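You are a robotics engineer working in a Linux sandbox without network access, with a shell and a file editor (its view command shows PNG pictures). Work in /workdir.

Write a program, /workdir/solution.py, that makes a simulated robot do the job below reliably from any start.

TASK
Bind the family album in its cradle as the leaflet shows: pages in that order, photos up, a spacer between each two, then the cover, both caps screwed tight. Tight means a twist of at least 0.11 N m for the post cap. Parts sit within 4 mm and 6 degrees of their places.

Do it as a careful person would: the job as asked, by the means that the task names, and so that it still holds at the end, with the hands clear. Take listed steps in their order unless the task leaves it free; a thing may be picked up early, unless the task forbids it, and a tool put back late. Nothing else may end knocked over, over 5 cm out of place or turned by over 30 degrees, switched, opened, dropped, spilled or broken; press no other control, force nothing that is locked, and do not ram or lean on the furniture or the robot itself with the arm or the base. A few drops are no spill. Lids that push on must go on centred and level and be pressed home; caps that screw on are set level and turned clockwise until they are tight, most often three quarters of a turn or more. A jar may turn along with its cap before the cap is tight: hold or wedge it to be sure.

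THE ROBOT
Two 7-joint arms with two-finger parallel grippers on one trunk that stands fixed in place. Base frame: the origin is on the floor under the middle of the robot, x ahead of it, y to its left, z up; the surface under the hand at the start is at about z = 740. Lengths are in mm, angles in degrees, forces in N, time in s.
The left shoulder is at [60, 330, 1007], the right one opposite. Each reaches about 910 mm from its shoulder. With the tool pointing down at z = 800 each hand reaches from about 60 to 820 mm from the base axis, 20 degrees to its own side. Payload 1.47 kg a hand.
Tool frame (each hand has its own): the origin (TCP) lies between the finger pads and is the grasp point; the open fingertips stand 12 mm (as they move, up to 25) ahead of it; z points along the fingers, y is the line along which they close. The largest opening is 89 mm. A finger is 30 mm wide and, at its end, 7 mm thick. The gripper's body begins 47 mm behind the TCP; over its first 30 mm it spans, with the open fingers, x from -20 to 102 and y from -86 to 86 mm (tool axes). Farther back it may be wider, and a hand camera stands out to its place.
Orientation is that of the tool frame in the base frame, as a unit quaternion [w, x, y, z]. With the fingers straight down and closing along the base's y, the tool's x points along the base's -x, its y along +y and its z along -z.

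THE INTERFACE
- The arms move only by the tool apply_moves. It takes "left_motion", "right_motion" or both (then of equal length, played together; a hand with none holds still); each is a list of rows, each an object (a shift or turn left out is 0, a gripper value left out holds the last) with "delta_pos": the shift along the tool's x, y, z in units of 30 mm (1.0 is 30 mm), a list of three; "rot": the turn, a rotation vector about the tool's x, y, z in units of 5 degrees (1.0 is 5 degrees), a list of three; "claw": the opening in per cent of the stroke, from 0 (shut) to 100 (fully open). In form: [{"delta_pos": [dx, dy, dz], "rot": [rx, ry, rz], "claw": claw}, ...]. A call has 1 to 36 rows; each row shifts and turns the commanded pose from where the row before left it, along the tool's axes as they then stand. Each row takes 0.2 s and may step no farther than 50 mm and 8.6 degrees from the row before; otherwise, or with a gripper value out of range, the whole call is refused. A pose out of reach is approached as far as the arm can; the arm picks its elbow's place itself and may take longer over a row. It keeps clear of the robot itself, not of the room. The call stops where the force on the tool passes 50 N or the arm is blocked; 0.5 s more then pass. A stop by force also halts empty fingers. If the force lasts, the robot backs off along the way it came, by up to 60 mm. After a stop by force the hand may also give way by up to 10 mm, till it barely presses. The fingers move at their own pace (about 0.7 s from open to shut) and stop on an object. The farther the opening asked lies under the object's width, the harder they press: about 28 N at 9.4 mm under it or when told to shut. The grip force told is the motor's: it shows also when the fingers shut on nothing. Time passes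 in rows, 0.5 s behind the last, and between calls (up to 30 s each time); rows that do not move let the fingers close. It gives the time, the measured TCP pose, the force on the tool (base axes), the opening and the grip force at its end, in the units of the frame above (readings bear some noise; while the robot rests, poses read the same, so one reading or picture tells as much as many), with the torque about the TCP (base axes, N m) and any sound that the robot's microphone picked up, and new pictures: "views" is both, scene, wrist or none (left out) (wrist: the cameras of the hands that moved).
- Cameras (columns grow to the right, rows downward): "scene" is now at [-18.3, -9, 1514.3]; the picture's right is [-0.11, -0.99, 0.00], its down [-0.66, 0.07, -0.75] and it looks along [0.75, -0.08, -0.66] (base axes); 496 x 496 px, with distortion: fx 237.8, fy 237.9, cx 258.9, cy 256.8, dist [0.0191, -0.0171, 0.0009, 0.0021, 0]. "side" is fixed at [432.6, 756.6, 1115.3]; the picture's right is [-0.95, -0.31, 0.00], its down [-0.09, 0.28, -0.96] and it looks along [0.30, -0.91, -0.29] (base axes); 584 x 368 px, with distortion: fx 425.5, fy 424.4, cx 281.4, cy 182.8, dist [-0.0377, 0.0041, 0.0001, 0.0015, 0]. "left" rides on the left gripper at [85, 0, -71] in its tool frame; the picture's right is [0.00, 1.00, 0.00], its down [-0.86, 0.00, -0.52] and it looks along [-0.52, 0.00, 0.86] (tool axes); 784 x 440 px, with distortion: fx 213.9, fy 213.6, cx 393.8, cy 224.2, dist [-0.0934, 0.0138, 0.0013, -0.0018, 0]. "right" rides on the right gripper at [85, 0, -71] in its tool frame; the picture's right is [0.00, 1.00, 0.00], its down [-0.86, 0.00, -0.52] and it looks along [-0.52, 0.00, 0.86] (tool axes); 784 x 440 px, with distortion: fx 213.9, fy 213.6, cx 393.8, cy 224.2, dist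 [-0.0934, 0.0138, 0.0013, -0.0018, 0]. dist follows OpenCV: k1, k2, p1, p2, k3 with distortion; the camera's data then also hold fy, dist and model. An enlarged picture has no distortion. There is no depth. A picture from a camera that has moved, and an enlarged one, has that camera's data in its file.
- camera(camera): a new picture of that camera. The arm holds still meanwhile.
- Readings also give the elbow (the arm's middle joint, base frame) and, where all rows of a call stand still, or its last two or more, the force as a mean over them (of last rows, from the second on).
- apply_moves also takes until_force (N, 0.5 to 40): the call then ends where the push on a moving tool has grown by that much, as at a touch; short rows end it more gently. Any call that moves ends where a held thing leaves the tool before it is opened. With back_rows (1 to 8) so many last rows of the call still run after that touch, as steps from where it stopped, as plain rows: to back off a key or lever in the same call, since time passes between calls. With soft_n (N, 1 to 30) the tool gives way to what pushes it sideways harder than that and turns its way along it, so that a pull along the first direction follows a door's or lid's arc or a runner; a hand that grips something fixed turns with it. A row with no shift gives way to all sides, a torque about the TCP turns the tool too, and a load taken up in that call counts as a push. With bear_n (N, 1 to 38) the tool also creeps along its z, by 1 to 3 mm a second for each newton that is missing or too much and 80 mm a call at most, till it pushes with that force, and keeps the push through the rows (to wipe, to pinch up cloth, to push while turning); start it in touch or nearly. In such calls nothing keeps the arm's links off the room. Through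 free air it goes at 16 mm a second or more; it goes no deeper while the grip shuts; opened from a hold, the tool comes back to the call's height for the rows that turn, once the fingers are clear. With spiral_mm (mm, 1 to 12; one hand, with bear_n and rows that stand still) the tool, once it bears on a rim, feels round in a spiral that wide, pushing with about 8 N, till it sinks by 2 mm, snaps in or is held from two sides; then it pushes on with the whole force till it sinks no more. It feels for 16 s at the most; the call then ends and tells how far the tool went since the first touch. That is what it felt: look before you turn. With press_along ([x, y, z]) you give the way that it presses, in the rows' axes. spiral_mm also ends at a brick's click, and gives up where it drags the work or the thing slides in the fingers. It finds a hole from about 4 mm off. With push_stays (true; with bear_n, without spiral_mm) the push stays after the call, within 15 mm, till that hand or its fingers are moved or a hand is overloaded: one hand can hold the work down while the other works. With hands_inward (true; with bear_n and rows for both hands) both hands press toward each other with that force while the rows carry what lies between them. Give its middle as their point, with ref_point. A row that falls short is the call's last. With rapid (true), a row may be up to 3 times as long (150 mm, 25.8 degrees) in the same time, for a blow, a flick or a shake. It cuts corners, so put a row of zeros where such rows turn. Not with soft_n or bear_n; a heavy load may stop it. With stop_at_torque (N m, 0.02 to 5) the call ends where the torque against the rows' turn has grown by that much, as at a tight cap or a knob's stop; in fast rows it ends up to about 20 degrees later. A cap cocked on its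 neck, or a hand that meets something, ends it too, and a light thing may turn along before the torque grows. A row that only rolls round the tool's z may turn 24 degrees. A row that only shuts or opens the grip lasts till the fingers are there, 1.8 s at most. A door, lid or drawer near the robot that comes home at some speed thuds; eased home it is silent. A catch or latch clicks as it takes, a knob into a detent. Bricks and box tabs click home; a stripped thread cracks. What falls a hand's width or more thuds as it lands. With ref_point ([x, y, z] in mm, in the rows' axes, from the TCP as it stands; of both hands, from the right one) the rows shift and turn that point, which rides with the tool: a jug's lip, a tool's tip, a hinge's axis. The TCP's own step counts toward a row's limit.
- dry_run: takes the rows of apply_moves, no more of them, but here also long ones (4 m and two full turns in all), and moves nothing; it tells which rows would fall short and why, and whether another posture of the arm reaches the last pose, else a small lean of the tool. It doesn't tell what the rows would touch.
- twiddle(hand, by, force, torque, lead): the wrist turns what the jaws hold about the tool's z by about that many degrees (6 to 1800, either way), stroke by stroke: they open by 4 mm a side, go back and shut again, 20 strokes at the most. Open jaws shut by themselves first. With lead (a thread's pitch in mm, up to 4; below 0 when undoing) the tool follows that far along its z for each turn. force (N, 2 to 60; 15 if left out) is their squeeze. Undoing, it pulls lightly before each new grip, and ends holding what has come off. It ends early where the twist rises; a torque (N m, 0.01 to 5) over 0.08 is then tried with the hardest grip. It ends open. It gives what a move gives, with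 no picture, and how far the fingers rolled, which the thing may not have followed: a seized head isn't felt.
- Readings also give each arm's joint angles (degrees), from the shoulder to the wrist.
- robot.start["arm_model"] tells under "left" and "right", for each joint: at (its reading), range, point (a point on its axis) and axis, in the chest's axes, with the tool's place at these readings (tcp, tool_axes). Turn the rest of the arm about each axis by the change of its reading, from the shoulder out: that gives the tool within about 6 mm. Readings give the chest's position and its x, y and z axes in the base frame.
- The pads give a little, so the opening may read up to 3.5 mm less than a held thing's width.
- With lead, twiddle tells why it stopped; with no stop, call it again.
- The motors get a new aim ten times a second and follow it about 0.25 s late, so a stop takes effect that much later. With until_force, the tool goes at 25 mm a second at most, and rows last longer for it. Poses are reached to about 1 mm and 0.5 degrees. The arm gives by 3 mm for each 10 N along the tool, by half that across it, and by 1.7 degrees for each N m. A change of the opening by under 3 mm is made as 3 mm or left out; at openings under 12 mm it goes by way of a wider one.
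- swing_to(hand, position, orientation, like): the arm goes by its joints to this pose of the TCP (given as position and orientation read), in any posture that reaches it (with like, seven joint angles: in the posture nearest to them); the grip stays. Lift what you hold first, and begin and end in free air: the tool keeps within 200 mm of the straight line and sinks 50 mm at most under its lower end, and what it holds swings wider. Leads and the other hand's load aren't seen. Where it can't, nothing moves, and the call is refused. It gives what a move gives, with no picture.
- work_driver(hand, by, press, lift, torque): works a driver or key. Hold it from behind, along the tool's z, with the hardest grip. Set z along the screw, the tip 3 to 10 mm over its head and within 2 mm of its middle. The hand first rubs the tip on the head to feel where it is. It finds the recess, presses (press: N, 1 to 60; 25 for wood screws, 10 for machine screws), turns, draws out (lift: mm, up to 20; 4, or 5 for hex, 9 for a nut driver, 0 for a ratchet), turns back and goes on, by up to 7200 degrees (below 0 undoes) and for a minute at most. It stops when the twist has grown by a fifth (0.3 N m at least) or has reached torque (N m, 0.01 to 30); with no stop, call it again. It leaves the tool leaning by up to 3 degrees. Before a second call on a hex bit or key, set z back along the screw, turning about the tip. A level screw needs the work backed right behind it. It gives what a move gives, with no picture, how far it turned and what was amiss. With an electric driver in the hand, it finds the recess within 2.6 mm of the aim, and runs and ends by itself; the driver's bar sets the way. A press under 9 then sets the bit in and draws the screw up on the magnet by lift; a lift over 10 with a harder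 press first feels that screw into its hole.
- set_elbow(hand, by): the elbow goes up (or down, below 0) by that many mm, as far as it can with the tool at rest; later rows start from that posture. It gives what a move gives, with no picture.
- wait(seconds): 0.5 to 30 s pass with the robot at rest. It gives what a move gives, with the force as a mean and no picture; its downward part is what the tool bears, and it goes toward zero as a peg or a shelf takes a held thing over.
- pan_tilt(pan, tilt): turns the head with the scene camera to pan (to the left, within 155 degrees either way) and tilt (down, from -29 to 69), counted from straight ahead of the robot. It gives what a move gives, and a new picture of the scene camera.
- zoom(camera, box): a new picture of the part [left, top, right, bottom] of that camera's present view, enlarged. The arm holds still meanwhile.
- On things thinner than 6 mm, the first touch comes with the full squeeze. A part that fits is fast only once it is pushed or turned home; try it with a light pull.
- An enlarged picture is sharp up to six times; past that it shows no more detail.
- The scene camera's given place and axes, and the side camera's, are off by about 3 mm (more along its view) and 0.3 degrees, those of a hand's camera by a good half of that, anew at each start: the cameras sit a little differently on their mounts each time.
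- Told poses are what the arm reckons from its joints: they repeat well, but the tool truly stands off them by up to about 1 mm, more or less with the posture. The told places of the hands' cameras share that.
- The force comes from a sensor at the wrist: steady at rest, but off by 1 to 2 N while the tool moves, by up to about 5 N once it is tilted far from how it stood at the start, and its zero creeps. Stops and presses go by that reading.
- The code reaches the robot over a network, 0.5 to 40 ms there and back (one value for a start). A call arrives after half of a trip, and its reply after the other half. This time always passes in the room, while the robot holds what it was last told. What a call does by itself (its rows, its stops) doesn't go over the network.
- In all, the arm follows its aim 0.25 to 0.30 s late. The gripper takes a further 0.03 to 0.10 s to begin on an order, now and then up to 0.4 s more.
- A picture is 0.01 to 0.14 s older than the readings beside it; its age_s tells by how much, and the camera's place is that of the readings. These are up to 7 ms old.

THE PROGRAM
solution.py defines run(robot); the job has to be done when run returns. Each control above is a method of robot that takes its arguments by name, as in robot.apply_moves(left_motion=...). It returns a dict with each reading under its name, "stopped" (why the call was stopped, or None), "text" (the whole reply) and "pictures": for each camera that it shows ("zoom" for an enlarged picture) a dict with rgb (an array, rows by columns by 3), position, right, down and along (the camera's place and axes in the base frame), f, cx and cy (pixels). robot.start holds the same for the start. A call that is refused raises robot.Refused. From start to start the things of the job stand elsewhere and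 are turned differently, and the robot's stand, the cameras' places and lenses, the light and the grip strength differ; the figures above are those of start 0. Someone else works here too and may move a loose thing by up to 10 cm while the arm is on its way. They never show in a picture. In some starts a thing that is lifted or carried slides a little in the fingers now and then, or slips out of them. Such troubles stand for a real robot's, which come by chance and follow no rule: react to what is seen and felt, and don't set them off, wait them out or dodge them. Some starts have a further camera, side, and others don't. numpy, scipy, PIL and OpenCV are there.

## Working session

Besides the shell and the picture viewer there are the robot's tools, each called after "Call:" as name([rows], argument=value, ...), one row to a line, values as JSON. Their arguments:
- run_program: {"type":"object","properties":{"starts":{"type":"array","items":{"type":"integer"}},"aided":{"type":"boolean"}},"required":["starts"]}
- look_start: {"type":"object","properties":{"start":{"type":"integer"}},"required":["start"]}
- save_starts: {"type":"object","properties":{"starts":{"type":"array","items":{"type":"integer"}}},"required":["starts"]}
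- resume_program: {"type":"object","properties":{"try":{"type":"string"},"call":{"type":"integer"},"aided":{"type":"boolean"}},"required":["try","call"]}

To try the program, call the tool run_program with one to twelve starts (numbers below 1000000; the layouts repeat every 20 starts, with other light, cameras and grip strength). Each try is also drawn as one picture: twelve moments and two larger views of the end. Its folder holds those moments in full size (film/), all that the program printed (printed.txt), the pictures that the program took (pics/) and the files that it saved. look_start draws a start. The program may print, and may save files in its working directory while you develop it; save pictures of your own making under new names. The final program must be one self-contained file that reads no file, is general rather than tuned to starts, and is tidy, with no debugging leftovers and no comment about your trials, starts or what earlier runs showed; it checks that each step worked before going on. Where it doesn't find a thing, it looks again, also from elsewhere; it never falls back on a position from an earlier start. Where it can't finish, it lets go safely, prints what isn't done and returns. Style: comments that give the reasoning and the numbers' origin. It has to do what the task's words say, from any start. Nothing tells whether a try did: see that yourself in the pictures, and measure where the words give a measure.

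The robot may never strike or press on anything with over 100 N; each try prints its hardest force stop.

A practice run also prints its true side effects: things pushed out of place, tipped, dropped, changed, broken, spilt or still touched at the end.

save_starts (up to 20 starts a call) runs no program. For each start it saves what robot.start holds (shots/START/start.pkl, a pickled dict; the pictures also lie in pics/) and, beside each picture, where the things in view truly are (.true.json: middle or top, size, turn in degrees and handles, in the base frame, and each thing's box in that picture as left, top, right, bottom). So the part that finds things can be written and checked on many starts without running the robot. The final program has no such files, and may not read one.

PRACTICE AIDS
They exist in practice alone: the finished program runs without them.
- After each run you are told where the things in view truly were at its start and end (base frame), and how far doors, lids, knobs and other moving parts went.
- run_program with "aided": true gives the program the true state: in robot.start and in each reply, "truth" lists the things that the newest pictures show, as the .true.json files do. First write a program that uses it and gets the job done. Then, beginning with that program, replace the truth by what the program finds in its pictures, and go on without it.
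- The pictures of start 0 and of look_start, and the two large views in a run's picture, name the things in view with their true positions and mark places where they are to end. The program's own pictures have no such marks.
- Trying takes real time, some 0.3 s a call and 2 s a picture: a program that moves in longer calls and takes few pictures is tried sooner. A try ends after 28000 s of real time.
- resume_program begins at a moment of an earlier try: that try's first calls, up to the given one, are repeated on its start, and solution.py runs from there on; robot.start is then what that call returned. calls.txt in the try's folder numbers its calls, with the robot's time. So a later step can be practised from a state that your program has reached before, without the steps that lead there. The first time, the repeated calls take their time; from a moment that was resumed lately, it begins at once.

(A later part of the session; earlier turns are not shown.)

```bash
cd /workdir && cat src/c_see.py src/d_things.py
```

```text
# ---------------------------------------------------------------- outlines in pictures

class Outline:
    """Points on the rim of a flat face (z = 0), their outward directions, and the
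    thickness of what lies under the face.  `shade` weighs brightness against colour:
    it is low for things whose glints and lit walls would draw false rims."""

    def __init__(self, *parts, thickness=0.0, shade=1.0):
        self.rim, self.out = (np.vstack(column) for column in zip(*parts))
        self.thickness, self.shade = thickness, shade

    def silhouette(self, view, pose):
        """Where a wall faces the camera, its foot stands out instead of the rim."""
        eye = pose.inverse() @ view.pose.p
        facing = ((eye - self.rim) * self.out).sum(1) > 0
        return self.rim - self.thickness * np.outer(facing == (eye[2] > 0), Z)


def edge(start, end, count):
    """A straight rim with the inside on its left."""
    start, end = np.array([*start, 0.0]), np.array([*end, 0.0])
    share = (np.arange(count)[:, None] + 0.5) / count
    return start + share * (end - start), np.tile(np.cross(unit(end - start), Z), (count, 1))


def box(x, y, counts):
    corners = [(-x, -y), (x, -y), (x, y), (-x, y), (-x, -y)]
    return [edge(corners[i], corners[i + 1], counts[i % 2]) for i in range(4)]


def ring(x, y, radius, count):
    """A round rim; a radius below zero makes it a hole's."""
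    out = np.array([level(a) for a in np.arange(count) * 360 / count])
    return np.array([x, y, 0]) + radius * out, out


def spread(most, step):
    count = np.ceil(most / step)
    return np.arange(-count, count + 1) * step


def scan(view, outline, pose, reach, step, turns=(0,), tint=None, plane=np.eye(3), count=1, apart=20):
    """Try an outline at all shifts and turns within a plane.  Gives the best (score, pose)
    pairs; the score, 0 to 1, is the contrast across the rim where the inside has the tint."""
    scale = view.scale(pose.p)
    image = cv2.GaussianBlur(view.tones, (0, 0), max(0.6, 0.3 * step * scale))
    likeness = np.ones(image.shape[:2]) if tint is None else tint(image)
    image = np.dstack([image, likeness]).astype(np.float32)
    lens = np.array([[view.f[0], 0, view.centre[0]], [0, view.f[1], view.centre[1]], [0, 0, 1]])
    half = np.ceil(np.ones(2) * reach / step).astype(int)
    first = -step * plane[:, :2] @ half
    weights = np.array([[outline.shade ** 2, 1.0, 1, 0]])

    def seen(point):
        """The picture at this point of the outline, for every shift."""
        grid = np.column_stack([step * plane[:, :2], point + first - view.pose.p])
        return cv2.warpPerspective(image, lens @ view.pose.R.T @ grid, tuple(2 * half + 1),
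                                   flags=cv2.INTER_LINEAR | cv2.WARP_INVERSE_MAP,
                                   borderMode=cv2.BORDER_REPLICATE)

    scores = np.zeros((len(turns), *(2 * half[::-1] + 1)), np.float32)
    for score, angle in zip(scores, turns):
        turned = pose.turned(plane[:, 2], angle)
        rim, out = turned @ outline.silhouette(view, turned), outline.out @ turned.R.T
        across = unit(np.cross(rim - view.pose.p, np.cross(turned.R[:, 2], out)))
        across *= np.sign((across * out).sum(1, keepdims=True)) * max(step, 1.5 / scale)
        for inner, outer in zip(rim - across, rim + across):
            inside = seen(inner)
            contrast = cv2.transform((inside - seen(outer)) ** 2, weights)
            score += inside[..., 3] * contrast / (contrast + 0.04) / len(rim)
    best, found = scores.max(0), []
    rows, columns = np.indices(best.shape)
    for _ in range(count):
        row, column = np.unravel_index(np.argmax(best), best.shape)
        turned = pose.turned(plane[:, 2], turns[np.argmax(scores[:, row, column])])
        found.append((float(best[row, column]),
                      turned.shifted(first + step * plane[:, :2] @ [column, row])))
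        best[np.hypot(rows - row, columns - column) * step < apart] = 0
    return found


def refine(view, outline, pose, slack, band, tint=None):
    """Pull an outline onto the edges that lie within `band` mm of it.  `slack` tells how
    far it may go along and about its own axes (mm, degrees; 0 fixes).  Gives the pose
    and the share of the rim that has an edge."""
    image = cv2.GaussianBlur(view.tones, (0, 0), 0.8)
    scale = view.scale(pose.p)
    slack, amount = np.array(slack, float), np.zeros(6)

    def placed(amount):
        x = amount * slack
        return pose @ Pose(x[:3], Rotation.from_rotvec(x[3:], degrees=True).as_matrix())

    for window in np.geomspace(max(band * scale, 2), 1.5, 8):
        now = placed(amount)
        rim = outline.silhouette(view, now)
        pixels = view.project(now @ rim)
        along, out = (view.project(now @ (rim + 0.1 * way)) - pixels
                      for way in (np.cross(Z, outline.out), outline.out))
        normal = unit(along[:, ::-1] * [1, -1])
        normal *= np.sign((normal * out).sum(1, keepdims=True))
        offsets = np.arange(-2 * window - 3, 2 * window + 3, 0.25)
        line = (pixels[:, None] + offsets[:, None] * normal[:, None]).astype(np.float32)
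        profile = cv2.remap(image, line, None, cv2.INTER_CUBIC, borderMode=cv2.BORDER_REPLICATE)
        slope = np.linalg.norm((profile[:, 12:-8] - profile[:, 8:-12]) * [outline.shade, 1, 1], axis=2)
        offsets = offsets[10:-10]
        peak = (slope >= np.roll(slope, 1, 1)) & (slope >= np.roll(slope, -1, 1))
        peak[:, [0, -1]] = False
        # Faint edges count little; so do far ones, and those with another colour inside.
        merit = peak * slope / (slope + 0.03) * np.exp(-0.5 * (offsets / window) ** 2)
        likeness = 1 if tint is None else 0.2 + 0.8 * tint(profile[:, :-20])
        best = np.argmax(merit * likeness, axis=1)
        miss, weight = offsets[best], (merit * likeness).max(1) ** 2
        moves = np.column_stack([
            ((view.project(placed(amount + 1e-3 * e) @ rim) - pixels) * normal).sum(1) / 1e-3
            for e in np.eye(6)])
        amount += np.linalg.solve(moves.T @ (weight[:, None] * moves) + np.eye(6),
                                  moves.T @ (weight * miss) - amount)
    return placed(amount), float((merit.max(1) > 0.3).mean())


# ---------------------------------------------------------------- the things

# Heights: the table's is given; the others are measured up from it on the parts.
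TABLE = 740.0
BACK_TOP = TABLE + 48
POST_TIP = TABLE + 75
SHOULDER = POST_TIP - 7      # the 5 mm thread ends on the 6 mm shaft
RACK_TOP = TABLE + 190
FENCE_TOP = TABLE + 50
RAIL_TOP = TABLE + 15
TRAY_FLOOR = TABLE + 5
PAGE, COVER, SPACER, CAP_HEIGHT = 2.0, 3.0, 3.0, 11.0   # thicknesses
SPACER_WIDTH, CAP_WIDTH = 22.0, 20.0
RAILS = np.array([-5.0, 50])                            # across the tray, from its middle
PAIR = np.array([[-40.0, 0, 0], [40, 0, 0]])            # posts, and holes, about their middle

# A sheet's frame: origin in the middle of the photo side, x from the holes to the free
# end, z out of the photos.  Its holes' frame has x along them, like the posts' frame.
SHEET_CORNERS = np.array([[x, y, 0.0] for x in (-90, 90) for y in (-65, 65)])
SHEET_HOLES = Pose([-78, 0, 0], axes(Y, Z))


def sheet_end(depth, count):
    """The free end of a sheet, with so much of both sides."""
    return Outline(edge((90 - depth, -65), (90, -65), count), edge((90, -65), (90, 65), 12),
                   edge((90, 65), (90 - depth, 65), count), thickness=PAGE, shade=0.6)


def holes(count):
    return [ring(x, 0, -4, count) for x in PAIR[:, 0]]


SHEET = Outline(*box(90, 65, (14, 10)), thickness=PAGE)
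HOLES = Outline(*holes(16), thickness=PAGE)
BOUND_END = Outline(*holes(16), edge((65, -30), (65, 12), 6), edge((65, 12), (-65, 12), 12),
                    edge((-65, 12), (-65, -30), 6), thickness=PAGE)
STRIP = Outline(*box(65, 11, (8, 3)), thickness=SPACER)
HOLED_STRIP = Outline(*box(65, 11, (16, 8)), *holes(16), thickness=SPACER)
CAP = Outline(ring(0, 0, CAP_WIDTH / 2, 32), thickness=CAP_HEIGHT - 1)
CAP_FACE = Outline(ring(0, 0, CAP_WIDTH / 2 - 0.9, 32))   # inside the chamfer
TRAY = Outline(*box(100, 100, (8, 8)), thickness=15)
LEAFLET = Outline(*box(210, 148.5, (8, 6)))   # an A3 board
FENCE = Outline(edge((74.4, -100), (74.4, 21.4), 8), edge((74.4, 21.4), (-74.4, 21.4), 12),
                edge((-74.4, 21.4), (-74.4, -100), 8))   # the cradle's, about the posts' right place
ENDPAPER = Outline(*box(60.5, 75.6, (8, 10)))   # on the album's back; its middle is 88.4 from the posts


def tinted(colour, brightness, ratios):
    """How like a colour each pixel is, given how far brightness and ratios may stray."""
    spread = np.array([brightness, ratios, ratios])
    return lambda image: 1 / (1 + (((image - colour) / spread) ** 2).sum(-1) ** 2)


WHITE = tinted((5.5, 0.02, 0.08), 0.8, 0.17)
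GREY = tinted((4.7, 0.11, 0.1), 0.55, 0.18)
WOOD = tinted((5.3, 0.17, 0.33), 0.6, 0.22)
BRASS = tinted((4.9, 0.3, 0.95), 2.0, 0.42)


def pale_wood(image):
    """Strong light washes the wood out to white."""
    return np.maximum(WOOD(image), WHITE(image))


def colour_at(view, points):
    pixels = view.project(points).astype(np.float32)[None]
    return np.median(cv2.remap(view.tones, pixels, None, cv2.INTER_LINEAR)[0], axis=0)


def sheet_colour(view, pose):
    """The colour of the margin at the free end, which no photo covers."""
    return colour_at(view, pose @ [[86, y, 0] for y in range(-56, 57, 8)])


def colour_gaps(wanted, seen):
    """Squared differences of all pairs of colours; brightness counts half."""
    return (((np.array(wanted)[:, None] - np.array(seen)) * [0.5, 1, 1]) ** 2).sum(-1)


def brass_only(view, point, size):
    """The view with small brass things white and all else black.  Brass is yellower
    than any page, or else glints; both count from the surroundings' median colour."""
    around = tones(cv2.medianBlur(view.rgb, min(2 * int(size * view.scale(point) / 2) + 1, 201)))
    lead = view.tones - around
    yellow = lead[..., 2] / np.maximum(0.9 - around[..., 2], 0.3)
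    glint = lead[..., 0] / np.clip(5.5 - around[..., 0], 0.25, 0.7)
    share = np.clip((np.maximum(yellow, 0) + np.maximum(glint, 0) - 0.2) / 0.6, 0, 1)
    bare = copy.copy(view)
    bare.tones = share[..., None] * np.float32([0.5, 0, 0])
    return bare


def post_outline(view, spine, posts, lowest):
    """The posts' silhouette, drawn in the plane of their tips: each slice of a post is
    a disc there, shifted toward the camera's foot."""
    eye = spine.inverse() @ view.pose.p
    slices = [(0, 1.7), (0.9, 2.65)] + [(d, 2.65 if d < 7 else 3) for d in np.arange(2, lowest, 0.5)]
    parts = []
    for post in posts:
        toward = unit((eye - post) * [1, 1, 0])
        discs = [((eye + (post - depth * Z - eye) * eye[2] / (eye[2] + depth)) * [1, 1, 0],
                  radius * eye[2] / (eye[2] + depth)) for depth, radius in slices]
        centres, radii = (np.array(column) for column in zip(*discs))
        out = np.array([turn(Z, a) @ -toward for a in np.linspace(-80, 80, 11)])
        outermost = np.argmax(out @ centres.T + radii, axis=1)
        parts.append((centres[outermost] + radii[outermost, None] * out, out))
        for side in (np.cross(Z, toward), np.cross(toward, Z)):
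            down = np.linspace(2, len(slices) - 1, 4).astype(int)
            parts.append((centres[down] + radii[down, None] * side, np.tile(side, (4, 1))))
    return Outline(*parts)


def standing(x, y, lean=3):
    """A sheet in the rack, holes down, facing the robot and leaning back."""
    return Pose([x, y, RACK_TOP - 90], turn(Y, lean) @ axes(Z, -X))


def read_leaflet(view, pose):
    """The colours of the pages in the order of the steps, then the cover's.

    The steps fill a grid of panels, 101.5 by 86 mm; 2, 4, 6 and 8 each show a page.
    Its bare margin beside the holes runs from (-70, 85) to (-79, 64) in panel 2."""
    margin = np.linspace([-70, 85, 0], [-79, 64, 0], 9)
    margin = np.vstack([margin + dx * X for dx in (-2, 0, 2)])
    pages = [margin + [203 * column, -86 * row, 0] for row in (0, 1) for column in (0, 1)]
    cover = np.linspace([125, -85, 0], [175, -85, 0], 9)   # in the last panel, from above
    return [colour_at(view, pose @ points) for points in pages + [cover]]


def find_posts(view, guess, reach, stack_top, posts=PAIR):
    """The posts' frame (at their tips, x from the near to the far one), or None.
    A single post tells neither the turn nor the depth."""
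    view, visible = brass_only(view, guess.p, 18), min(POST_TIP - stack_top, 12)
    both = len(posts) - 1
    for reach, step, turns in ((reach, 1.2, both * reach / 3), (2, 0.5, both * 1.5)):
        score, guess = scan(view, post_outline(view, guess, posts, visible), guess, reach, step,
                            spread(turns, step), lambda image: 2 * image[..., 0])[0]
    pose, share = refine(view, post_outline(view, guess, posts, visible), guess,
                         (2, 2, 2 * both, 0, 0, 2 * both), 0.8)
    DBG(score, share, pose)
    return pose if score > 0.4 and share > 0.6 else None


def locate(view, outline, guess, reach, turns, step, slack, tint=None, plane=np.eye(3), least=0.5):
    """The pose of a thing within `reach` mm and `turns` degrees of a guess, or None."""
    size = np.linalg.norm(outline.rim, axis=1).max()
    score, pose = scan(view, outline, guess, reach, step, spread(turns, np.degrees(step / size)),
                       tint, plane)[0]
    pose, share = refine(view, outline, pose, slack, 1.5 * step, tint)
    DBG(_sys._getframe(1).f_code.co_name, score, share, pose, 'moved', guess.inverse() @ pose)
    return pose if score > least and share > 0.6 else None
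```

```bash
cd /workdir && cat src/e_holds.py src/f_job.py
```

```text
# ---------------------------------------------------------------- holds

LAY_TILT = 9   # free end up, so that the lower finger (12.5 thick) clears the stack

# The left hand holds a sheet by its near edge, on the bare part beside the small photo.
# Its tip lies deep enough for the sheet to balance on that finger and on its bound end.
SIDE_GRIP = Pose([45, -31, 0], turn(Z, -12) @ axes(-X, Y)).backed(TIP)
CARRY_HEIGHT = RACK_TOP + 35   # clears the other sheets even if this one slides a little
HANDOVER = Pose([520, -40, TABLE + 295], axes(Z, Y))   # upright between the arms, holes down


def top_grip(slant):
    """The right hand's hold on a sheet's free end: 22 mm deep, beside the photos."""
    return Pose([68 + slant ** 2 / 125, -25, 0], turn(Z, -slant) @ axes(Y, -X)).backed(TIP)


def lifted(tool, grip, z, way=Z):
    """The tool pose moved till the held sheet's lowest corner is at this height."""
    lowest = (tool @ grip.inverse() @ SHEET_CORNERS)[:, 2].min()
    return tool.shifted((z - lowest) / way[2] * way)


def plan_draw(hand, sheet):
    """How to draw a sheet: the hold, and the tool's poses at the grip, out of the slot
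    and over the rack.  The sheet is first stood nearly upright, so that it would fall
    back into its slot.  Where the arm is too short to lift it straight up, the hold
    slants, the sheet is tipped forward, and it turns in its plane as it rises."""
    lean = np.degrees(np.arcsin(sheet.R[2, 2]))
    plans = []
    for tip, slant in itertools.product((0, 1.5, 3, 4), (0, 12, -12, 25, -25)):
        grip = top_grip(slant)
        tipped = sheet.turned(sheet.R[:, 1], min(2 - tip - lean, 0), sheet @ [-90, 0, 0])
        up, across, normal = tipped.R.T
        hold = tipped @ grip
        for lift, swing, shift in itertools.product(
                (45, 34), (0, 30, -30, 60, -60, 80, -80), (0, 50, -50, 100, -100)):
            free = hold.shifted(lift * up)   # the slots are 26 deep
            out = lifted(free.turned(normal, -swing).shifted(shift * across), grip, CARRY_HEIGHT, up)
            path = [free.toward(out, share) for share in np.linspace(0, 1, 7)]
            dips = any(lifted(pose, grip, TABLE + 7 + lift).p[2] > pose.p[2] for pose in path)
            if dips or abs(slant + swing) > 95:
                continue
            strain = max(hand.stretch(pose) for pose in path + [hold, HANDOVER @ grip]) - EASY_STRETCH + 8
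            cost = (3 * max(strain, 0) + tip ** 2 + abs(slant) / 3 + abs(swing) / 8
                    + abs(shift) / 25 - lift / 2)
            plans.append((cost, grip, hold, free, out))
    return min(plans, key=lambda plan: plan[0])[1:]


def overhead(hand, point, height):
    """The tool pose from which its camera looks straight down on a point."""
    R = downward(hand.azimuth(point), 31)
    return Pose(point + height * Z - R @ LENS, R)


def pinch(point, camera_heading, lean, ahead=0):
    """Fingers down with their lowest corner at the point's height, and the middle of
    their 32 mm wide ends `ahead` of it."""
    middle = point + ahead * level(camera_heading) + 15 * np.sin(np.radians(lean)) * Z
    return Pose(middle, downward(camera_heading, lean)).backed(TIP)


def room_in_tray(tray, tool, width):
    """How far the ends of the open fingers (7 thick) stay from the tray's rim and rails."""
    ends = tool @ [[x, side * (width / 2 + y), TIP]
                   for x in range(-16, 17, 4) for y in (0, 7) for side in (-1, 1)]
    x, y, _ = (tray.inverse() @ ends).T
    out = np.maximum(np.abs(x), np.abs(y))
    rails = np.abs(x[:, None] - RAILS).min(1) - 4 + 99 * (out > 97)
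    return min(np.abs(out - 97).min() - 3, rails.min())


def upright(pose, z):
    return Pose([*pose.p[:2], z], turn(Z, heading(pose.R[:, 0])))


class Sheet:
    """A page or the cover."""

    def __init__(self, name, colour, thickness):
        self.name, self.colour, self.thickness = name, colour, thickness
        self.shades = [tinted(colour, 0.8, 0.27),
                       tinted([min(colour[0] + 0.4, 5.5), *(0.4 * colour[1:])], 0.5, 0.2)]
        self.pose = None   # in the rack

    def tint(self, image):
        """Its colour on the leaflet, or that colour washed out by strong light."""
        return np.maximum(*(shade(image) for shade in self.shades))


# ---------------------------------------------------------------- the job

class Job:
    def __init__(self, robot):
        self.cell = Cell(robot)
        self.left, self.right = self.cell.left, self.cell.right
        self.sheets = []          # those still to come
        self.top = None           # the last one laid
        self.stack_top = BACK_TOP
        self.spine = None         # the posts' frame, as last seen
        self.tray = None
        self.vacant = None        # a place on its rails from which a spacer was taken
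        self.capped = []          # the posts that bear a tight cap
        self.again = 0            # how often the present step has gone wrong
        self.let_go = False       # whether its part has been left on the posts

    # ------------------------------------------------------------ trouble

    def attempt(self, name, step):
        """Do a step, afresh after each trouble; tells whether it is done."""
        self.let_go = False
        for self.again in range(8):
            try:
                step()
                return True
            except Trouble as why:
                print(f"{name}: {why}")
                DBG('TROUBLE', name, why)
            self.clear(keep_sheet=True)
        return False

    def clear(self, keep_sheet=False):
        """Put back what the hands hold, and take them out of the way.  A sheet that has
        got as far as the handover is kept as long as there is hope."""
        for hand in sorted((self.left, self.right), key=lambda hand: hand.holds):
            try:
                if keep_sheet and hand.holds and (self.sheet_offered or self.sheet_passed):
                    continue
                if hand.holds:
                    hand.put_back()
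                if not self.parked(hand):
                    hand.load = None
                    hand.grip(hand.width + 8)
                    hand.move(hand.aim.backed(70), speed=80)
            except Trouble as why:
                print(why)
            try:
                self.park(hand)
            except Trouble as why:
                print(why)

    @property
    def sheet_offered(self):
        return self.right.holds and (self.right.pose @ self.right.load).gap(HANDOVER)[0] < 15

    @property
    def sheet_passed(self):
        return self.left.holds and self.left.width < 10

    def check_hold(self, hand, width, name):
        # The pads give, so the opening may read less than a thick thing's width.
        if not max(width / 2, width - 4) < hand.width < width + 4:
            raise Trouble(f"{name} is not in the {hand.name} hand")

    # ------------------------------------------------------------ finding

    def parked(self, hand):
        return hand.aim.gap(hand.rest)[0] < 5

    def park(self, hand):
        if not self.parked(hand):
            hand.rise(TABLE + 320 + 60 * hand.holds)
            hand.swing(hand.rest)

    def overviews(self):
        """Pictures of the whole table, each from another place."""
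        table = [[400, -520, TABLE], [400, 540, TABLE],
                 [1100, -400, TABLE + 270], [1100, 400, TABLE + 270]]
        self.park(self.right)
        self.park(self.left)
        for aside in (0, 200):
            self.cell.turn_head(np.array([650, aside, TABLE + 60]))
            yield self.cell.look("scene", table, aside)
        for hand in (self.right, self.left):
            if not hand.holds:
                hand.swing(Pose([400, -150 * hand.side, TABLE + 400], downward(0, 55)))
                yield self.cell.look(hand.name, table, 0)
                self.park(hand)

    def seek(self, what, finder):
        for view in self.overviews():
            found = finder(view)
            if found is not None:
                self.park(self.right)
                self.park(self.left)
                return found
        raise Trouble(f"{what} cannot be seen")

    def see_leaflet(self, view):
        guess = Pose([900, 0, TABLE + 131], turn(Y, 30) @ axes(-Y, -X))   # it leans back by 30 degrees
        score, pose = scan(view, LEAFLET, guess, 320, 8, spread(36, 3), WHITE)[0]
        view = self.cell.look(view.camera, pose @ LEAFLET.rim, 30)
        pose, share = refine(view, LEAFLET, pose, (8, 8, 8, 2, 1, 3), 10)
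        DBG(score, share)
        return read_leaflet(view, pose) if score > 0.65 and share > 0.6 else None

    def see_rack(self, view):
        """The clearest sheet gives the rack's line, along which the others stand.  They are
        matched to the leaflet all at once: a cast of the light then cancels out."""
        def tint(image):
            return np.max([sheet.tint(image) for sheet in self.sheets], axis=0)

        outline = sheet_end(28, 4)
        _, first = scan(view, outline, standing(580, -280), 280, 4, spread(40, 4), tint)[0]
        line = turn(Z, heading(first.R[:, 1]) - 90)
        view = self.cell.look(view.camera, [first @ [90, 0, 0] + x * line[:, 0] for x in (-150, 150)], 90)
        found = scan(view, outline, first, (200, 14), 2, spread(4, 2), tint, line, len(self.sheets), 24)
        DBG([round(f[0], 2) for f in found])
        if found[-1][0] < 0.45:
            return None
        colours = [sheet_colour(view, pose) for _, pose in found]
        gaps = colour_gaps([sheet.colour for sheet in self.sheets], colours)
        for sheet, i in zip(self.sheets, linear_sum_assignment(gaps)[1]):
            sheet.pose, sheet.colour = found[i][1], colours[i]
        return True

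    def see_album(self, view, guess, reach, turns, step, least):
        """The posts' frame, from the topmost sheet or else from the endpaper."""
        outline, tint, to_posts = ENDPAPER, WHITE, Pose([0, 88.4, 0])
        if self.top is not None:
            outline, tint, to_posts = SHEET, self.top.tint, SHEET_HOLES
        guess = guess.at_height(self.stack_top) @ to_posts.inverse()
        found = locate(view, outline, guess, reach, turns, step, (5, 5, 0, 0, 0, 4), tint, least=least)
        return None if found is None else (found @ to_posts).at_height(POST_TIP)

    def find_album(self):
        anywhere = Pose([620, 90, 0])
        self.spine = self.seek("the album", lambda view: self.see_album(view, anywhere, 300, 30, 4, 0.55))

    def view_album(self):
        """Look down on the album with the right hand, and seek it if it is gone."""
        hand = self.right
        self.park(self.left)
        for _ in range(2):
            hand.rise(TABLE + 200)
            hand.move(overhead(hand, self.spine @ [0, -55, -7], 210 + 10 * self.again), width=STROKE)
            view = self.cell.look("right", self.spine @ SHEET_HOLES.inverse() @ SHEET_CORNERS, 45)
            spine = self.see_album(view, self.spine, 20, 4, 2, 0.4)
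            if spine is not None:
                self.spine = spine
                return view
            self.find_album()
        raise Trouble("the album cannot be seen from above")

    def see_posts(self, camera, reach, posts=PAIR):
        view = self.cell.look(camera, self.spine @ posts, reach + 8)
        spine = find_posts(view, self.spine.at_height(POST_TIP), reach, self.stack_top, posts)
        if spine is None:
            raise Trouble("the posts are not where they were")
        self.spine = spine

    def calibrate(self, hand):
        """A hand's camera sits up to 4 mm off its told place.  Seen at three rolls of
        the wrist, the endpaper seems to circle by that error; its height gives the rest."""
        paper = self.spine.at_height(BACK_TOP) @ Pose([0, -88.4, 0])

        def pose(lean, roll=0):
            return Pose(paper.p, downward(hand.azimuth(paper.p), lean) @ turn(Z, roll)).backed(65)

        lean = hand.least_lean(pose)
        hand.move(pose(lean).at_height(TABLE + 280).shifted([-80, 0, 0]), width=STROKE)
        rows, seen = [[0, 0, 10, 0, 0, 0]], [[10 * BACK_TOP]]
        for roll in (0, 75, -75):
            hand.move(pose(lean, roll))
            view = self.cell.look(hand.name, paper @ ENDPAPER.rim, 20)
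            found = locate(view, ENDPAPER, paper, 21, 2, 3, (5, 5, 5, 0, 0, 3), WHITE, least=0.4)
            if found is None:
                raise Trouble("the album has moved")
            rows.append(np.hstack([np.eye(3), -hand.pose.R]))
            seen.append(found.p)
        solution, misfit = np.linalg.lstsq(np.vstack(rows), np.concatenate(seen), rcond=None)[:2]
        DBG(solution, misfit)
        if misfit[0] > 4:
            raise Trouble("the album has moved")
        hand.mount_error += solution[3:]
        hand.move(pose(lean))
        self.park(hand)
        self.spine = upright(Pose(solution[:3], found.R), POST_TIP) @ Pose([0, 88.4, 0])

    def get_ready(self):
        colours = self.seek("the leaflet", self.see_leaflet)
        self.sheets = [Sheet(f"page {i + 1}", colour, PAGE) for i, colour in enumerate(colours[:4])]
        self.sheets.append(Sheet("the cover", colours[4], COVER))
        self.find_album()
        self.calibrate(self.left)
        self.calibrate(self.right)

    def check_stack(self, hand, outline, thickness, tint):
        """A sheet or spacer has to lie flat on the stack: only with both posts through
        its holes can it lie that low.  If so, it counts to the stack."""
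        guess = self.spine.at_height(self.stack_top + thickness)
        view = self.cell.look(hand.name, guess @ outline.rim, 32)
        found = locate(view, outline, guess, (10, 28), 3, 1, (2, 2, 4, 0, 2, 2), tint, least=0.35)
        if found is None or np.abs((found @ PAIR)[:, 2] - guess.p[2]).max() > 4:
            raise Trouble("it does not lie on the posts")
        self.stack_top += thickness
        self.spine = upright(found, POST_TIP)

    # ------------------------------------------------------------ sheets

    def add_sheet(self):
        sheet, hand = self.sheets[0], self.right
        if self.let_go:
            hand.move(overhead(hand, self.spine.p, 210 + 15 * self.again), width=STROKE)
        else:
            if self.sheet_passed:
                self.view_album()
                self.park(hand)
                self.left.swing(HANDOVER @ SHEET_HOLES @ self.left.load.inverse())
            else:
                if not self.sheet_offered:
                    self.draw_sheet(sheet)
                self.pass_sheet(sheet)
            self.lay_sheet(sheet)
        self.check_stack(hand, BOUND_END, sheet.thickness, sheet.tint)
        self.top = self.sheets.pop(0)
        hand.rise(TABLE + 300)

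    def draw_sheet(self, sheet):
        """Take a sheet out of the rack with the right hand."""
        hand = self.right
        if sheet.pose is None:
            self.seek(sheet.name, self.see_rack)
        grip = plan_draw(hand, sheet.pose)[0]
        # From 35 mm before the sheet the camera sees its face, and so its lean.
        lookout = (sheet.pose @ grip).shifted(75 * Z + 35 * sheet.pose.R[:, 2]).turned(sheet.pose.R[:, 1], -15)
        self.park(self.left)
        self.park(hand)
        hand.swing(lookout.shifted([-50, 0, 50]))
        hand.move(lookout, width=18)
        view = self.cell.look("right", sheet.pose @ SHEET_CORNERS, 35)
        guess, sheet.pose = sheet.pose, None
        score, guess = scan(view, sheet_end(60, 5), guess, 20, 1.5, spread(4, 1), sheet.tint)[0]
        pose, share = refine(view, sheet_end(130, 12), guess, (1.5, 4, 6, 3, 4, 0), 3)
        gaps = colour_gaps([other.colour for other in self.sheets], [sheet_colour(view, pose)])
        DBG(score, share, pose @ [90, 0, 0], np.degrees(np.arcsin(pose.R[2, 2])), gaps.ravel())
        if score < 0.42 or share < 0.6 or gaps.argmin() > 0:
            raise Trouble("it is not where it was seen")
        sheet.pose = pose = pose.shifted((RACK_TOP - (pose @ [90, 0, 0])[2]) * Z)
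        pose = pose.backed(sheet.thickness / 2)
        grip, hold, free, out = plan_draw(hand, pose)
        # The sheets lean back, so the gap behind may be the narrower: keep 2 mm forward.
        astride = Pose((pose @ grip).p + 2 * pose.R[:, 2], hold.R)
        hand.move(astride.shifted(34 * pose.R[:, 0]), speed=100)
        if hand.move(astride, until_force=5):
            raise Trouble("the fingers met something beside it")
        hand.move(hold, speed=30, width=8)
        hand.grip(0)
        self.check_hold(hand, sheet.thickness, "it")
        hand.load, hand.way_back = grip.inverse(), [hold]
        # Draw it in before turning it, which takes reach.
        near = Pose([440, -230, out.p[2]], out.R)
        path = [lifted(near.toward(HANDOVER @ grip, share), grip, CARRY_HEIGHT - 20 * share ** 2)
                for share in np.linspace(0, 1, 11)]
        hand.carry(free, speed=50)
        hand.carry(out, speed=100, spin=30)
        hand.carry(*path)
        self.check_hold(hand, sheet.thickness, "it")

    def pass_sheet(self, sheet):
        """From the right hand to the left, whose camera first sees how it hangs."""
        left, right = self.left, self.right
        guess = right.pose @ right.load
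        for back, aside in ((75, 160), (100, 120), (50, 200)):
            left.swing((guess @ SIDE_GRIP).backed(back).shifted(aside * Y))
            view = self.cell.look("left", guess @ SHEET_CORNERS, 40)
            pose = locate(view, SHEET, guess, 36, 20, 3, (5, 5, 1, 0, 0, 4), sheet.tint, guess.R, 0.4)
            if pose is not None:
                break
        else:
            raise Trouble("it cannot be seen in the right hand")
        take = pose.backed(sheet.thickness / 2) @ SIDE_GRIP
        left.move(take.backed(75), width=30)
        left.move(take, speed=80)
        left.grip(0)
        self.check_hold(left, sheet.thickness, "it")
        left.load, right.load = left.pose.inverse() @ pose @ SHEET_HOLES, None
        # Should all else fail, it can be left lying on top of the posts.
        left.way_back = [self.over_posts(sheet, z) for z in (POST_TIP, TABLE + 250)]
        right.grip(30)
        right.move(right.aim.backed(40), right.aim.backed(40).shifted([-40, -170, -30]))

    def over_posts(self, sheet, z, aside=0):
        """The left hand's pose with the sheet's underside this high at the holes."""
        place = self.spine.at_height(z + sheet.thickness) @ Pose([0, aside, 0], turn(X, -LAY_TILT))
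        return place @ self.left.load.inverse()

    def see_holes(self, sheet):
        """How the sheet lies in the left hand; the wider search is for one that has slid."""
        guess = self.left.pose @ self.left.load
        for reach, turns in ((8, 4), (45, 20)):
            view = self.cell.look("right", guess @ PAIR, reach + 22)
            found = locate(view, BOUND_END, guess, reach, turns, 1.5, (3, 3, 3, 0, 0, 3),
                           sheet.tint, guess.R, 0.3)
            if found is not None:
                found, share = refine(view, HOLES, found, (1, 1, 2, 0, 0, 1), 1)
                DBG(share, guess.inverse() @ found)
                if share > 0.7:
                    self.left.load = self.left.pose.inverse() @ found
                    return
        raise Trouble("its holes cannot be seen")

    def line_up(self, place, see):
        """Bring the holes of what the left hand holds over the posts, look and correct.
        Holes of 8 mm take the posts' 3.4 mm tips from 2.3 mm off."""
        hand = self.left
        for _ in range(4):
            hand.move(place(POST_TIP + 11), place(POST_TIP + 4.5), speed=60)
            see()
            off = np.abs(hand.pose @ hand.load @ PAIR - self.spine @ PAIR)[:, :2].max()
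            DBG(off)
            if off < 0.85:
                break
        if off > 1.5:
            raise Trouble("it does not stay over the posts")

    def lay_sheet(self, sheet):
        left, right = self.left, self.right
        beside = self.over_posts(sheet, POST_TIP + 25, -38)
        left.move(beside.at_height(TABLE + 270))
        left.move(beside)
        lookout = overhead(right, self.spine @ [0, -5, 0], 210)
        right.move(lookout.shifted(60 * Z), lookout, width=STROKE)
        self.see_posts("right", 15)
        left.move(self.over_posts(sheet, POST_TIP + 16), speed=80)
        self.see_holes(sheet)
        self.line_up(lambda z: self.over_posts(sheet, z), lambda: self.see_holes(sheet))
        free = left.read("ft_torque")
        left.move(self.over_posts(sheet, max(self.stack_top + 3.5, BACK_TOP + 9)), speed=15)
        DBG(left.read("ft_torque") - free)
        # Caught on a post's tip, the sheet twists the hand with some 0.4 N m.
        if (left.read("ft_torque") - free) @ self.spine.R[:, 0] > 0.25:
            raise Trouble("it does not go over the posts")
        bound, left.load, self.let_go = left.pose @ left.load, None, True
        left.grip(sheet.thickness + 5)
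        # Slide out under the free end: drawn back, the finger would let the sheet tip off a post.
        out = left.aim.shifted(-76 * bound.R[:, 1]).turned(bound.R[:, 0], 2, bound.p)
        left.move(out, speed=100)
        left.move(out.backed(70), out.backed(70).shifted([0, 60, 120]))

    def square_up(self):
        """The finger drags the loose album a little with each sheet: push it home again."""
        hand = self.right
        for _ in range(4):
            view = self.view_album()
            guess = self.spine.at_height(FENCE_TOP) @ Pose([0, 15, 0])
            home = locate(view, FENCE, guess, (6, 22), 3, 2, (3, 3, 0, 0, 0, 3), pale_wood, least=0.45)
            if home is None:
                raise Trouble("the cradle cannot be seen")
            creep = (home.inverse() @ self.spine.p)[1]
            DBG(home.inverse() @ self.spine)
            if creep > -1.5:
                return

            def behind(y):
                """The fingers' sides (16 from their middle) at the free end of sheets at y."""
                return pinch(home @ [0, y - 168 - 16, -1], heading(home.R[:, 1]), 0)

            hand.move(behind(creep - 8).shifted(35 * Z), width=70)
            if hand.move(behind(creep - 8), until_force=4):
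                raise Trouble("the fingers met something beside the album")
            hand.move(behind(0.5), speed=10, until_force=3)
            hand.move(behind(-8), behind(-8).shifted(40 * Z), speed=80)
        raise Trouble("the album does not go home in its cradle")
```

```bash
cd /workdir && cat src/g_small.py src/dev.py; cat hz.py lg.sh stats.py; ls runs | tail -30
```

```text
    # ------------------------------------------------------------ spacers and caps

    def support(self, point):
        """The height of what lies under a point: the album, the tray's floor or the table."""
        x, y, _ = self.spine.inverse() @ point
        if abs(x) < 70 and -168 < y < 20:
            return self.stack_top
        if self.tray is not None and np.abs((self.tray.inverse() @ point)[:2]).max() < 100:
            return TRAY_FLOOR
        return TABLE

    def lookouts(self):
        """Where to look for a small part: the tray, then the table all round.  After
        trouble the album comes first, since nothing may be left lying on it."""
        album = self.spine.at_height(self.stack_top) @ [0, -50, 0]
        if self.again:
            yield album
        if self.tray is not None:
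            yield self.tray.p
        for view in itertools.islice(self.overviews(), 2):
            score, tray = scan(view, TRAY, Pose([620, 200, RAIL_TOP]), 320, 5, spread(45, 3), WOOD)[0]
            DBG(score, tray)
            if score > 0.4:
                self.tray = tray
                yield tray.p
        for x, y in ((-130, 120), (-130, 330), (60, 420), (60, 140), (-130, -80)):
            yield np.array([album[0] + x, album[1] + y, TABLE])

    def find_part(self, finder):
        """Look down with the left hand, spot by spot, till the finder sees its part."""
        hand = self.left
        if self.again:
            self.view_album()
        self.park(self.right)
        for spot in self.lookouts():
            lookout = overhead(hand, spot, 260)
            if hand.aim.R[2, 2] > -0.6:
                self.park(hand)
            hand.rise(lookout.p[2])
            hand.move(lookout, width=STROKE)
            view = self.cell.look("left", spot, 170)
            found = finder(view, spot)
            if found is not None:
                if self.support(found.p) == TRAY_FLOOR:
                    tray = locate(view, TRAY, self.tray, 100, 30, 4, (4, 4, 0, 0, 0, 3), WOOD, least=0.45)
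                    self.tray = tray or self.tray
                return found
        raise Trouble("it cannot be found")

    def roomiest(self, grasps, width):
        """Of grasps in their order of liking, the first that keeps 3 mm off the tray."""
        if self.tray is None:
            return grasps[0]
        return max(grasps, key=lambda grasp: min(room_in_tray(self.tray, grasp, width), 3))

    def pick(self, part, grasp, width):
        """Take a small part with the left hand; tells how deep its fingers got."""
        hand = self.left
        hand.move(grasp.shifted(14 * Z), speed=80)
        if hand.move(grasp, until_force=4):
            hand.move(hand.aim.shifted(3 * Z), hand.aim.shifted(0.3 * Z))
        depth = part.p[2] - (hand.pose @ [[-15, 0, TIP], [15, 0, TIP]])[:, 2].min()
        DBG(depth)
        if depth < 1.5:
            raise Trouble("the fingers met something beside it")
        hand.grip(0)
        self.check_hold(hand, width, "it")
        hand.load, hand.way_back = hand.pose.inverse() @ part, [hand.aim]
        hand.carry(hand.aim.shifted(25 * Z), speed=60)
        hand.rise(POST_TIP + 60)
        hand.carry(hand.aim)
        self.check_hold(hand, width, "it")
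        return depth

    def see_spacer(self, view, spot):
        for score, pose in scan(view, STRIP, Pose(spot + SPACER * Z), 170, 2.5, spread(90, 2.5), GREY, count=3):
            pose, share = refine(view, STRIP, pose, (3, 3, 6, 0, 0, 3), 5, GREY)
            DBG(score, share, pose)
            if score > 0.5 and share > 0.75:
                return Pose(pose.p, turn(Z, (heading(pose.R[:, 0]) + 90) % 180 - 90))
        return None

    def take_spacer(self):
        hand = self.left
        strip = self.find_part(self.see_spacer)

        def grasp(lean, shift=0):
            """Deep between the tray's rails, or else down to whatever it lies on."""
            point = strip @ [shift, 0, 0]
            point[2] = max(point[2] - SPACER - 7.5, self.support(point) + 0.3)
            return pinch(point, heading(strip.R[:, 0]), lean)

        lean = hand.least_lean(grasp, lambda lean: pinch(self.spine.p + 15 * Z, heading(self.spine.R[:, 0]), lean))
        hand.move(grasp(lean).shifted([-20, 0, 45]), width=36)
        view = self.cell.look("left", strip @ STRIP.rim, 20)
        strip = locate(view, HOLED_STRIP, strip, 12, 4, 1.5, (3, 3, 5, 0, 4, 3), GREY)
        if strip is None:
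            raise Trouble("it has moved")
        on_rails = np.abs((strip @ PAIR)[:, 2] - RAIL_TOP - SPACER).max() < 2.5
        if on_rails:
            strip = upright(strip, RAIL_TOP + SPACER)
        grasps = [grasp(lean, shift) for shift in sorted(spread(24, 3), key=abs)]
        if self.pick(strip, self.roomiest(grasps, 36), SPACER_WIDTH) > 6:
            if on_rails and self.tray is not None:
                self.vacant = self.tray.inverse() @ strip
        elif self.vacant is not None:
            place = self.tray @ Pose([RAILS.mean(), self.vacant.p[1], SPACER]) @ hand.load.inverse()
            hand.way_back = [place, place.shifted(12 * Z), place.at_height(hand.aim.p[2])]
            raise Trouble("it is held by the very tips, and goes back on the rails for a deeper grip")

    def see_held_spacer(self, reach):
        hand = self.left
        guess = hand.pose @ hand.load
        view = self.cell.look("left", guess @ STRIP.rim, 12)
        found = locate(view, HOLED_STRIP, guess, (reach, 2), 0, 1, (3, 1, 3, 0, 4, 1), GREY, guess.R, 0.35)
        if found is None:
            raise Trouble("it cannot be seen in the hand")
        hand.load = hand.pose.inverse() @ found

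    def add_spacer(self):
        hand = self.left

        def place(z, x=0, y=0):
            return self.spine.at_height(z + SPACER) @ Pose([x, y, 0]) @ hand.load.inverse()

        if self.let_go:
            self.let_go = False   # if this second look fails too, it is taken up again
            hand.move(overhead(hand, self.spine.p, 200), width=STROKE)
        else:
            self.take_spacer()
            lookout = place(POST_TIP + 30, -60, 24)
            hand.carry(lookout)
            self.see_posts("left", 12)
            self.see_held_spacer(10)
            self.line_up(place, lambda: self.see_held_spacer(5))
            # The fingertips stand up to 8 mm below it.
            goal = place(self.stack_top + 9)
            touched = hand.move(goal, speed=15, until_force=3)
            DBG(touched, hand.pose.p - goal.p)
            if hand.pose.p[2] > place(POST_TIP - 2).p[2]:
                raise Trouble("it does not go over the posts")
            self.check_hold(hand, SPACER_WIDTH, "it")
            hand.load, self.let_go = None, True
            hand.grip(SPACER_WIDTH + 5)
            hand.move(hand.aim.shifted(30 * Z), speed=80)
            hand.move(lookout.shifted(-14 * Y), width=60)
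        self.check_stack(hand, STRIP, SPACER, GREY)

    def see_cap(self, view, spot):
        top = self.support(spot) + CAP_HEIGHT
        for score, pose in scan(view, CAP, Pose(spot).at_height(top), 170, 2.5, tint=BRASS, count=4):
            pose, share = refine(view, CAP, pose, (3, 3, 0, 0, 0, 0), 4, BRASS)
            ray = pose.p - view.pose.p
            # On the cover it would lie higher, and so nearer to the camera.
            point = next(point for z in (self.stack_top, TRAY_FLOOR, TABLE)
                         for point in [view.pose.p + ray * (z + CAP_HEIGHT - view.pose.p[2]) / ray[2]]
                         if self.support(point) >= z)
            DBG(score, share, point)
            bound = any(np.linalg.norm((self.spine @ PAIR[i] - point)[:2]) < 12 for i in self.capped)
            if score > 0.6 and share > 0.75 and not bound:
                return Pose(point)
        return None

    def see_cap_face(self, guess, reach):
        view = self.cell.look("left", guess.p, reach + 16)
        cap = locate(view, CAP, guess, reach, 0, 1, (2, 2, 0, 0, 0, 0), BRASS)
        if cap is None:
            raise Trouble("it is not where it was")
        return refine(view, CAP_FACE, cap, (1, 1, 0, 0, 0, 0), 1, BRASS)[0]

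    def turning_lean(self, post):
        facing = self.left.azimuth(post)
        return self.left.least_lean(*[lambda lean, way=way: pinch(post, facing + way, lean, 8) for way in (-45, 45)])

    def take_cap(self, post):
        """The cap sits 8 mm behind the fingers' middle, where the tray's rim leaves room."""
        hand = self.left
        cap = self.find_part(self.see_cap)
        along = hand.azimuth(cap.p) if self.support(cap.p) != TRAY_FLOOR else heading(self.tray.R[:, 0])

        def grasp(lean, way=0, ahead=8):
            return pinch(cap.p - (CAP_HEIGHT - 3) * Z, along + way, lean, ahead)

        def best():
            return self.roomiest([grasp(lean, way, ahead) for way in sorted(spread(90, 15), key=abs)
                                  for ahead in (8, 0, -8)], 34)

        lean = max(self.turning_lean(post), hand.least_lean(grasp))
        hand.move(best().shifted(40 * Z - 10 * level(along)), width=34)
        cap = self.see_cap_face(cap, 14)
        grasp = best()
        if self.pick(Pose(cap.p, turn(Z, heading(grasp.R[:, 0]))), grasp, CAP_WIDTH) < 5:
            raise Trouble("the fingers met something beside it")

    def see_held_cap(self):
        """It can only slide down between the pads, which its bearing from the camera shows."""
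        hand = self.left
        guess = hand.pose @ hand.load
        found = locate(self.cell.look("left", guess.p, 22), CAP_FACE, guess, (6, 1.5), 0, 0.7,
                       (0, 1, 2, 0, 0, 0), BRASS, guess.R[:, ::-1], 0.4)
        if found is None or (hand.pose.inverse() @ found.p)[2] > TIP - 1:
            raise Trouble("it has slid in the fingers")
        hand.load = hand.pose.inverse() @ found

    def set_cap(self, index):
        """The cap's bore takes the post from about 1 mm off and then sinks by 4 mm.
        Where it stays on the tip, feel for the bore all round."""
        hand = self.left
        facing = turn(Z, hand.azimuth(self.spine @ PAIR[index]))

        def place(z, off):
            post = Pose(self.spine @ PAIR[index] + off, facing)
            return post.at_height(z + CAP_HEIGHT) @ hand.load.inverse()

        hand.carry(place(POST_TIP + 25, -50 * facing[:, 0]))
        self.see_posts("left", 8, PAIR[index:index + 1])
        self.see_held_cap()
        rings = [radius * facing @ level(way) for radius in (1.3, 2.4) for way in (180, 0, 120, 300, 60, 240)]
        hand.move(place(POST_TIP + 12, 0))
        for off in [0] + rings:
            hand.move(place(POST_TIP + 3, off), speed=60)
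            hand.move(place(POST_TIP - 7, off), speed=10, until_force=2.5)
            self.see_held_cap()
            cap = hand.pose @ hand.load
            sunk = POST_TIP + CAP_HEIGHT - cap.p[2]
            DBG(off, sunk, cap.p - self.spine @ PAIR[index])
            if 2.3 < sunk < 6:
                hand.load, self.let_go = None, True
                return cap.p
            hand.move(hand.aim.shifted((sunk + 3) * Z), speed=60)
        raise Trouble("it does not go on its post")

    def add_cap(self, index):
        hand = self.left
        post = self.spine @ PAIR[index]
        if self.let_go:
            self.let_go = False   # unless it is still there, it has to be fetched again
            self.view_album()
            self.park(self.right)
            top = (self.spine @ Pose(PAIR[index])).at_height(SHOULDER + CAP_HEIGHT + 1.5)
            hand.move(overhead(hand, top.p, 200), width=CAP_WIDTH + 8)
            axis, self.let_go = self.see_cap_face(top, 5).p, True
            hand.move(pinch(axis + 10 * Z, hand.azimuth(post), self.turning_lean(post), 8))
        else:
            self.take_cap(post)
            axis = self.set_cap(index)
        self.tighten(axis)
        self.capped.append(index)
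        hand.move(hand.aim.shifted(40 * Z), speed=80)

    def tighten(self, axis):
        """Turn clockwise, stroke by stroke, till the twist passes 0.15 N m twice running."""
        hand = self.left
        facing, lean = hand.azimuth(axis), self.turning_lean(Pose(axis).at_height(POST_TIP).p)
        axis = Pose(axis).at_height(self.stack_top + 3.5).p

        def stroke(start, end):
            ways = np.linspace(start, end, int(abs(end - start) / 8) + 2)
            return [pinch(axis, facing + way, lean, 8) for way in ways]

        def way():
            return (heading(hand.aim.R[:, 0]) - facing + 180) % 360 - 180

        half = 60 if max(hand.stretch(pose) for pose in stroke(60, -60)) < EASY_STRETCH + 5 else 45
        stopped = False
        for count in range(30):   # the thread takes a good four turns
            hand.grip(CAP_WIDTH + 8)
            hand.move(*stroke(way(), half), spin=43)
            hand.grip(0)
            self.check_hold(hand, CAP_WIDTH, "it")
            before, stopped = stopped, hand.move(*stroke(half, -half)[1:], spin=43, stop_at_torque=0.15)
            DBG(count, stopped, way(), hand.read("ft_force"))
            if before and stopped and way() > half - 20:
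                # The pads slide at about 0.2 N m, so a last short pull cannot overdo it.
                hand.move(*stroke(way(), way() - 25)[1:], spin=43)
                hand.grip(CAP_WIDTH + 8)
                return
        raise Trouble("it does not get tight")


def run(robot):
    job = Job(robot)
    steps = [("reading the leaflet and finding the album", job.get_ready), ("page 1", job.add_sheet)]
    for page in (2, 3, 4):
        steps += [(f"spacer {page - 1}", job.add_spacer), (f"page {page}", job.add_sheet)]
    # The far cap comes first: the hand reaches over the near post to turn it.
    steps += [("the cover", job.add_sheet), ("squaring the album in its cradle", job.square_up),
              ("the far cap", lambda: job.add_cap(1)), ("the near cap", lambda: job.add_cap(0)),
              ("the last check of the album's place", job.square_up)]
    while steps and job.attempt(*steps[0]):
        steps.pop(0)
    job.clear()
    print("Not done: " + "; ".join(name for name, _ in steps) if steps else "The album is bound.")

# ---- development hooks
import pickle as _pk, sys as _sys
np.set_printoptions(precision=2,suppress=True,linewidth=170)
_N=[0]; _look=Cell.look; _call=Cell.call
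def _look2(self,camera,points,margin):
    v=_look(self,camera,points,margin); _N[0]+=1
    tag='%03d_%s'%(_N[0],globals().get('TAG') or _sys._getframe(1).f_code.co_name); globals()['TAG']=None
    cv2.imwrite(tag+'.jpg',v.rgb[:,:,::-1],[1,95])
    _pk.dump(dict(pic=self.state['pictures']['zoom'],points=np.array(points),pose=(v.pose.p,v.pose.R),camera=camera,state={k:x for k,x in self.state.items() if k not in('pictures','arm_model','text')}),open(tag+'.pkl','wb'))
    v.tag=tag
    return v
Cell.look=_look2
_LOG=open('log.txt','w'); _C=[0]
def _call2(self,control,**a):
    _C[0]+=1
    r=_call(self,control,**a)
    h=a.get('hand') or ('left' if 'left_motion' in a else 'right' if 'right_motion' in a else None)
    if h:
        s=self.state; f=_sys._getframe(1); names=[]
        while f and len(names)<3:
            if f.f_code.co_name not in('move','grip'): names.append('%s:%d'%(f.f_code.co_name,f.f_lineno))
            f=f.f_back
        _LOG.write('%d t%.0f %s %s p%s q%s F%s T%s w%.1f g%.0f %s %s %s\n'%(_C[0],s['time'],h[0],names[0]+'<'+names[1],s[h+'_position'],[round(x) for x in s[h+'_joint angles']],s[h+'_ft_force'],s[h+'_ft_torque'],s[h+'_width'],s[h+'_grasp_force'],('like%s'%[round(x) for x in a['like']]) if 'like' in a else '',r['stopped'] or '',{k:v for k,v in r.items() if 'sound' in k or 'hear' in k} or '')); _LOG.flush()
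    return r
Cell.call=_call2
def tag(t): globals()['TAG']=t
def DBG(*a):
    f=_sys._getframe(1)
    _LOG.write('   #%d %s: %s\n'%(_N[0],f.f_code.co_name,' '.join('%.2f'%x if isinstance(x,(float,np.floating)) else ('p%s r%s'%(x.p,Rotation.from_matrix(x.R).as_rotvec(degrees=True).round(1)) if isinstance(x,Pose) else str(x)) for x in a))); _LOG.flush()
exec(open('off.py').read()); exec(open('src/e_holds.py').read())
import sys as _sys,re,os
LOG=[]
def DBG(*a): LOG.append(a)
RUNS=sorted(glob.glob('runs/029*')+glob.glob('runs/032*'))
NAMES=('pink','blue','green','yellow','cover')
def logp(d,pat):
    for l in open(d+'/log.txt'):
        m=re.match(r'\s+#(\d+) '+pat+r'.*?p\[([^\]]*)\] r\[([^\]]*)\]',l)
        if m: yield int(m.group(1)),Pose([float(x) for x in m.group(2).split()],Rotation.from_rotvec([float(x) for x in m.group(3).split()],degrees=True).as_matrix()),l
def start(d): return int(d.split('start')[1])
def sheets(d):
    f=sorted(glob.glob(d+'/*see_rack.pkl'))
    if not f: return None
    v=ldv(f[0]); T=rack_truth(start(d)); out={}
    for n in NAMES:
        s=Sheet(n,np.zeros(3),2); 
        sc,p=scan(v,sheet_end(28,4),T[n],10,2)[0]
        out[n]=Sheet(n,sheet_colour(v,p),COVER if n=='cover' else PAGE); out[n].pose=T[n]
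    return out
def cast(v,g):
    w=copy.copy(v); w.rgb=np.clip(v.rgb*np.array(g),0,255).astype(np.uint8); w.tones=tones(w.rgb); return w
CASTS=[(1,1,1),(1.25,1.15,1.05),(1.05,1.15,1.25),(.9,.8,.7),(.7,.8,.9)]
def pmap(f,xs):
    import multiprocessing as mp
    cv2.setNumThreads(1)
    with mp.Pool(os.cpu_count()) as P: return P.map(f,xs,1)
# lg.sh run from-pattern : compact log
awk -v p="$2" '$0~p{f=1} f' $1/log.txt | grep -v -e ' rise' -e ' swing' | sed 's/ q\[[^]]*\]//; s/<add_sheet:[0-9]*//; s/<run:[0-9]*//; s/(left hand): //; s/; the commanded.*//' | cut -c1-${3:-170}
import sys,re,glob,collections
D=collections.defaultdict(list)
for pat in sys.argv[1:]:
  for d in sorted(glob.glob(pat)):
    L=[l for l in open(d+'/log.txt') if l.lstrip().startswith('#')]
    for i,l in enumerate(L):
        m=re.match(r'\s+#(\d+) (locate: \w+|\w+): ?(?:\[)?([\d.]+),? ([\d.]+)',l) or re.match(r'\s+#(\d+) (locate: \w+) ([\d.]+) ([\d.]+)',l)
        if m and m.group(2) not in('tighten','set_cap','see_rack'):
            D[m.group(2)].append((float(m.group(3)),float(m.group(4)),d.split('/')[-1].replace('_start','/')+'#'+m.group(1)))
for k,v in D.items():
    s=sorted(v); t=sorted(v,key=lambda x:x[1]); n=len(v)
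    seen=set(); lo=[]
    for x in s:
        key=x[2].split('#')[0]
        if key not in seen: seen.add(key); lo.append('%.2f/%.2f %s'%x)
    print('%-24s n%d med %.2f | %s || share %s'%(k,n,s[n//2][0],'; '.join(lo[:5]),'; '.join('%.2f %s'%(x[1],x[2]) for x in t[:3])))
025_start2
025_start3
025_start4
025_start5
025_start6
025_start7
025_start8
026_start2
027_start2
028_start6
029_start0
029_start1
029_start3
029_start5
029_start7
029_start8
030_start3
031_start3
032_start10
032_start11
032_start12
032_start13
032_start14
032_start15
032_start16
032_start17
032_start18
032_start19
032_start3
032_start9
```

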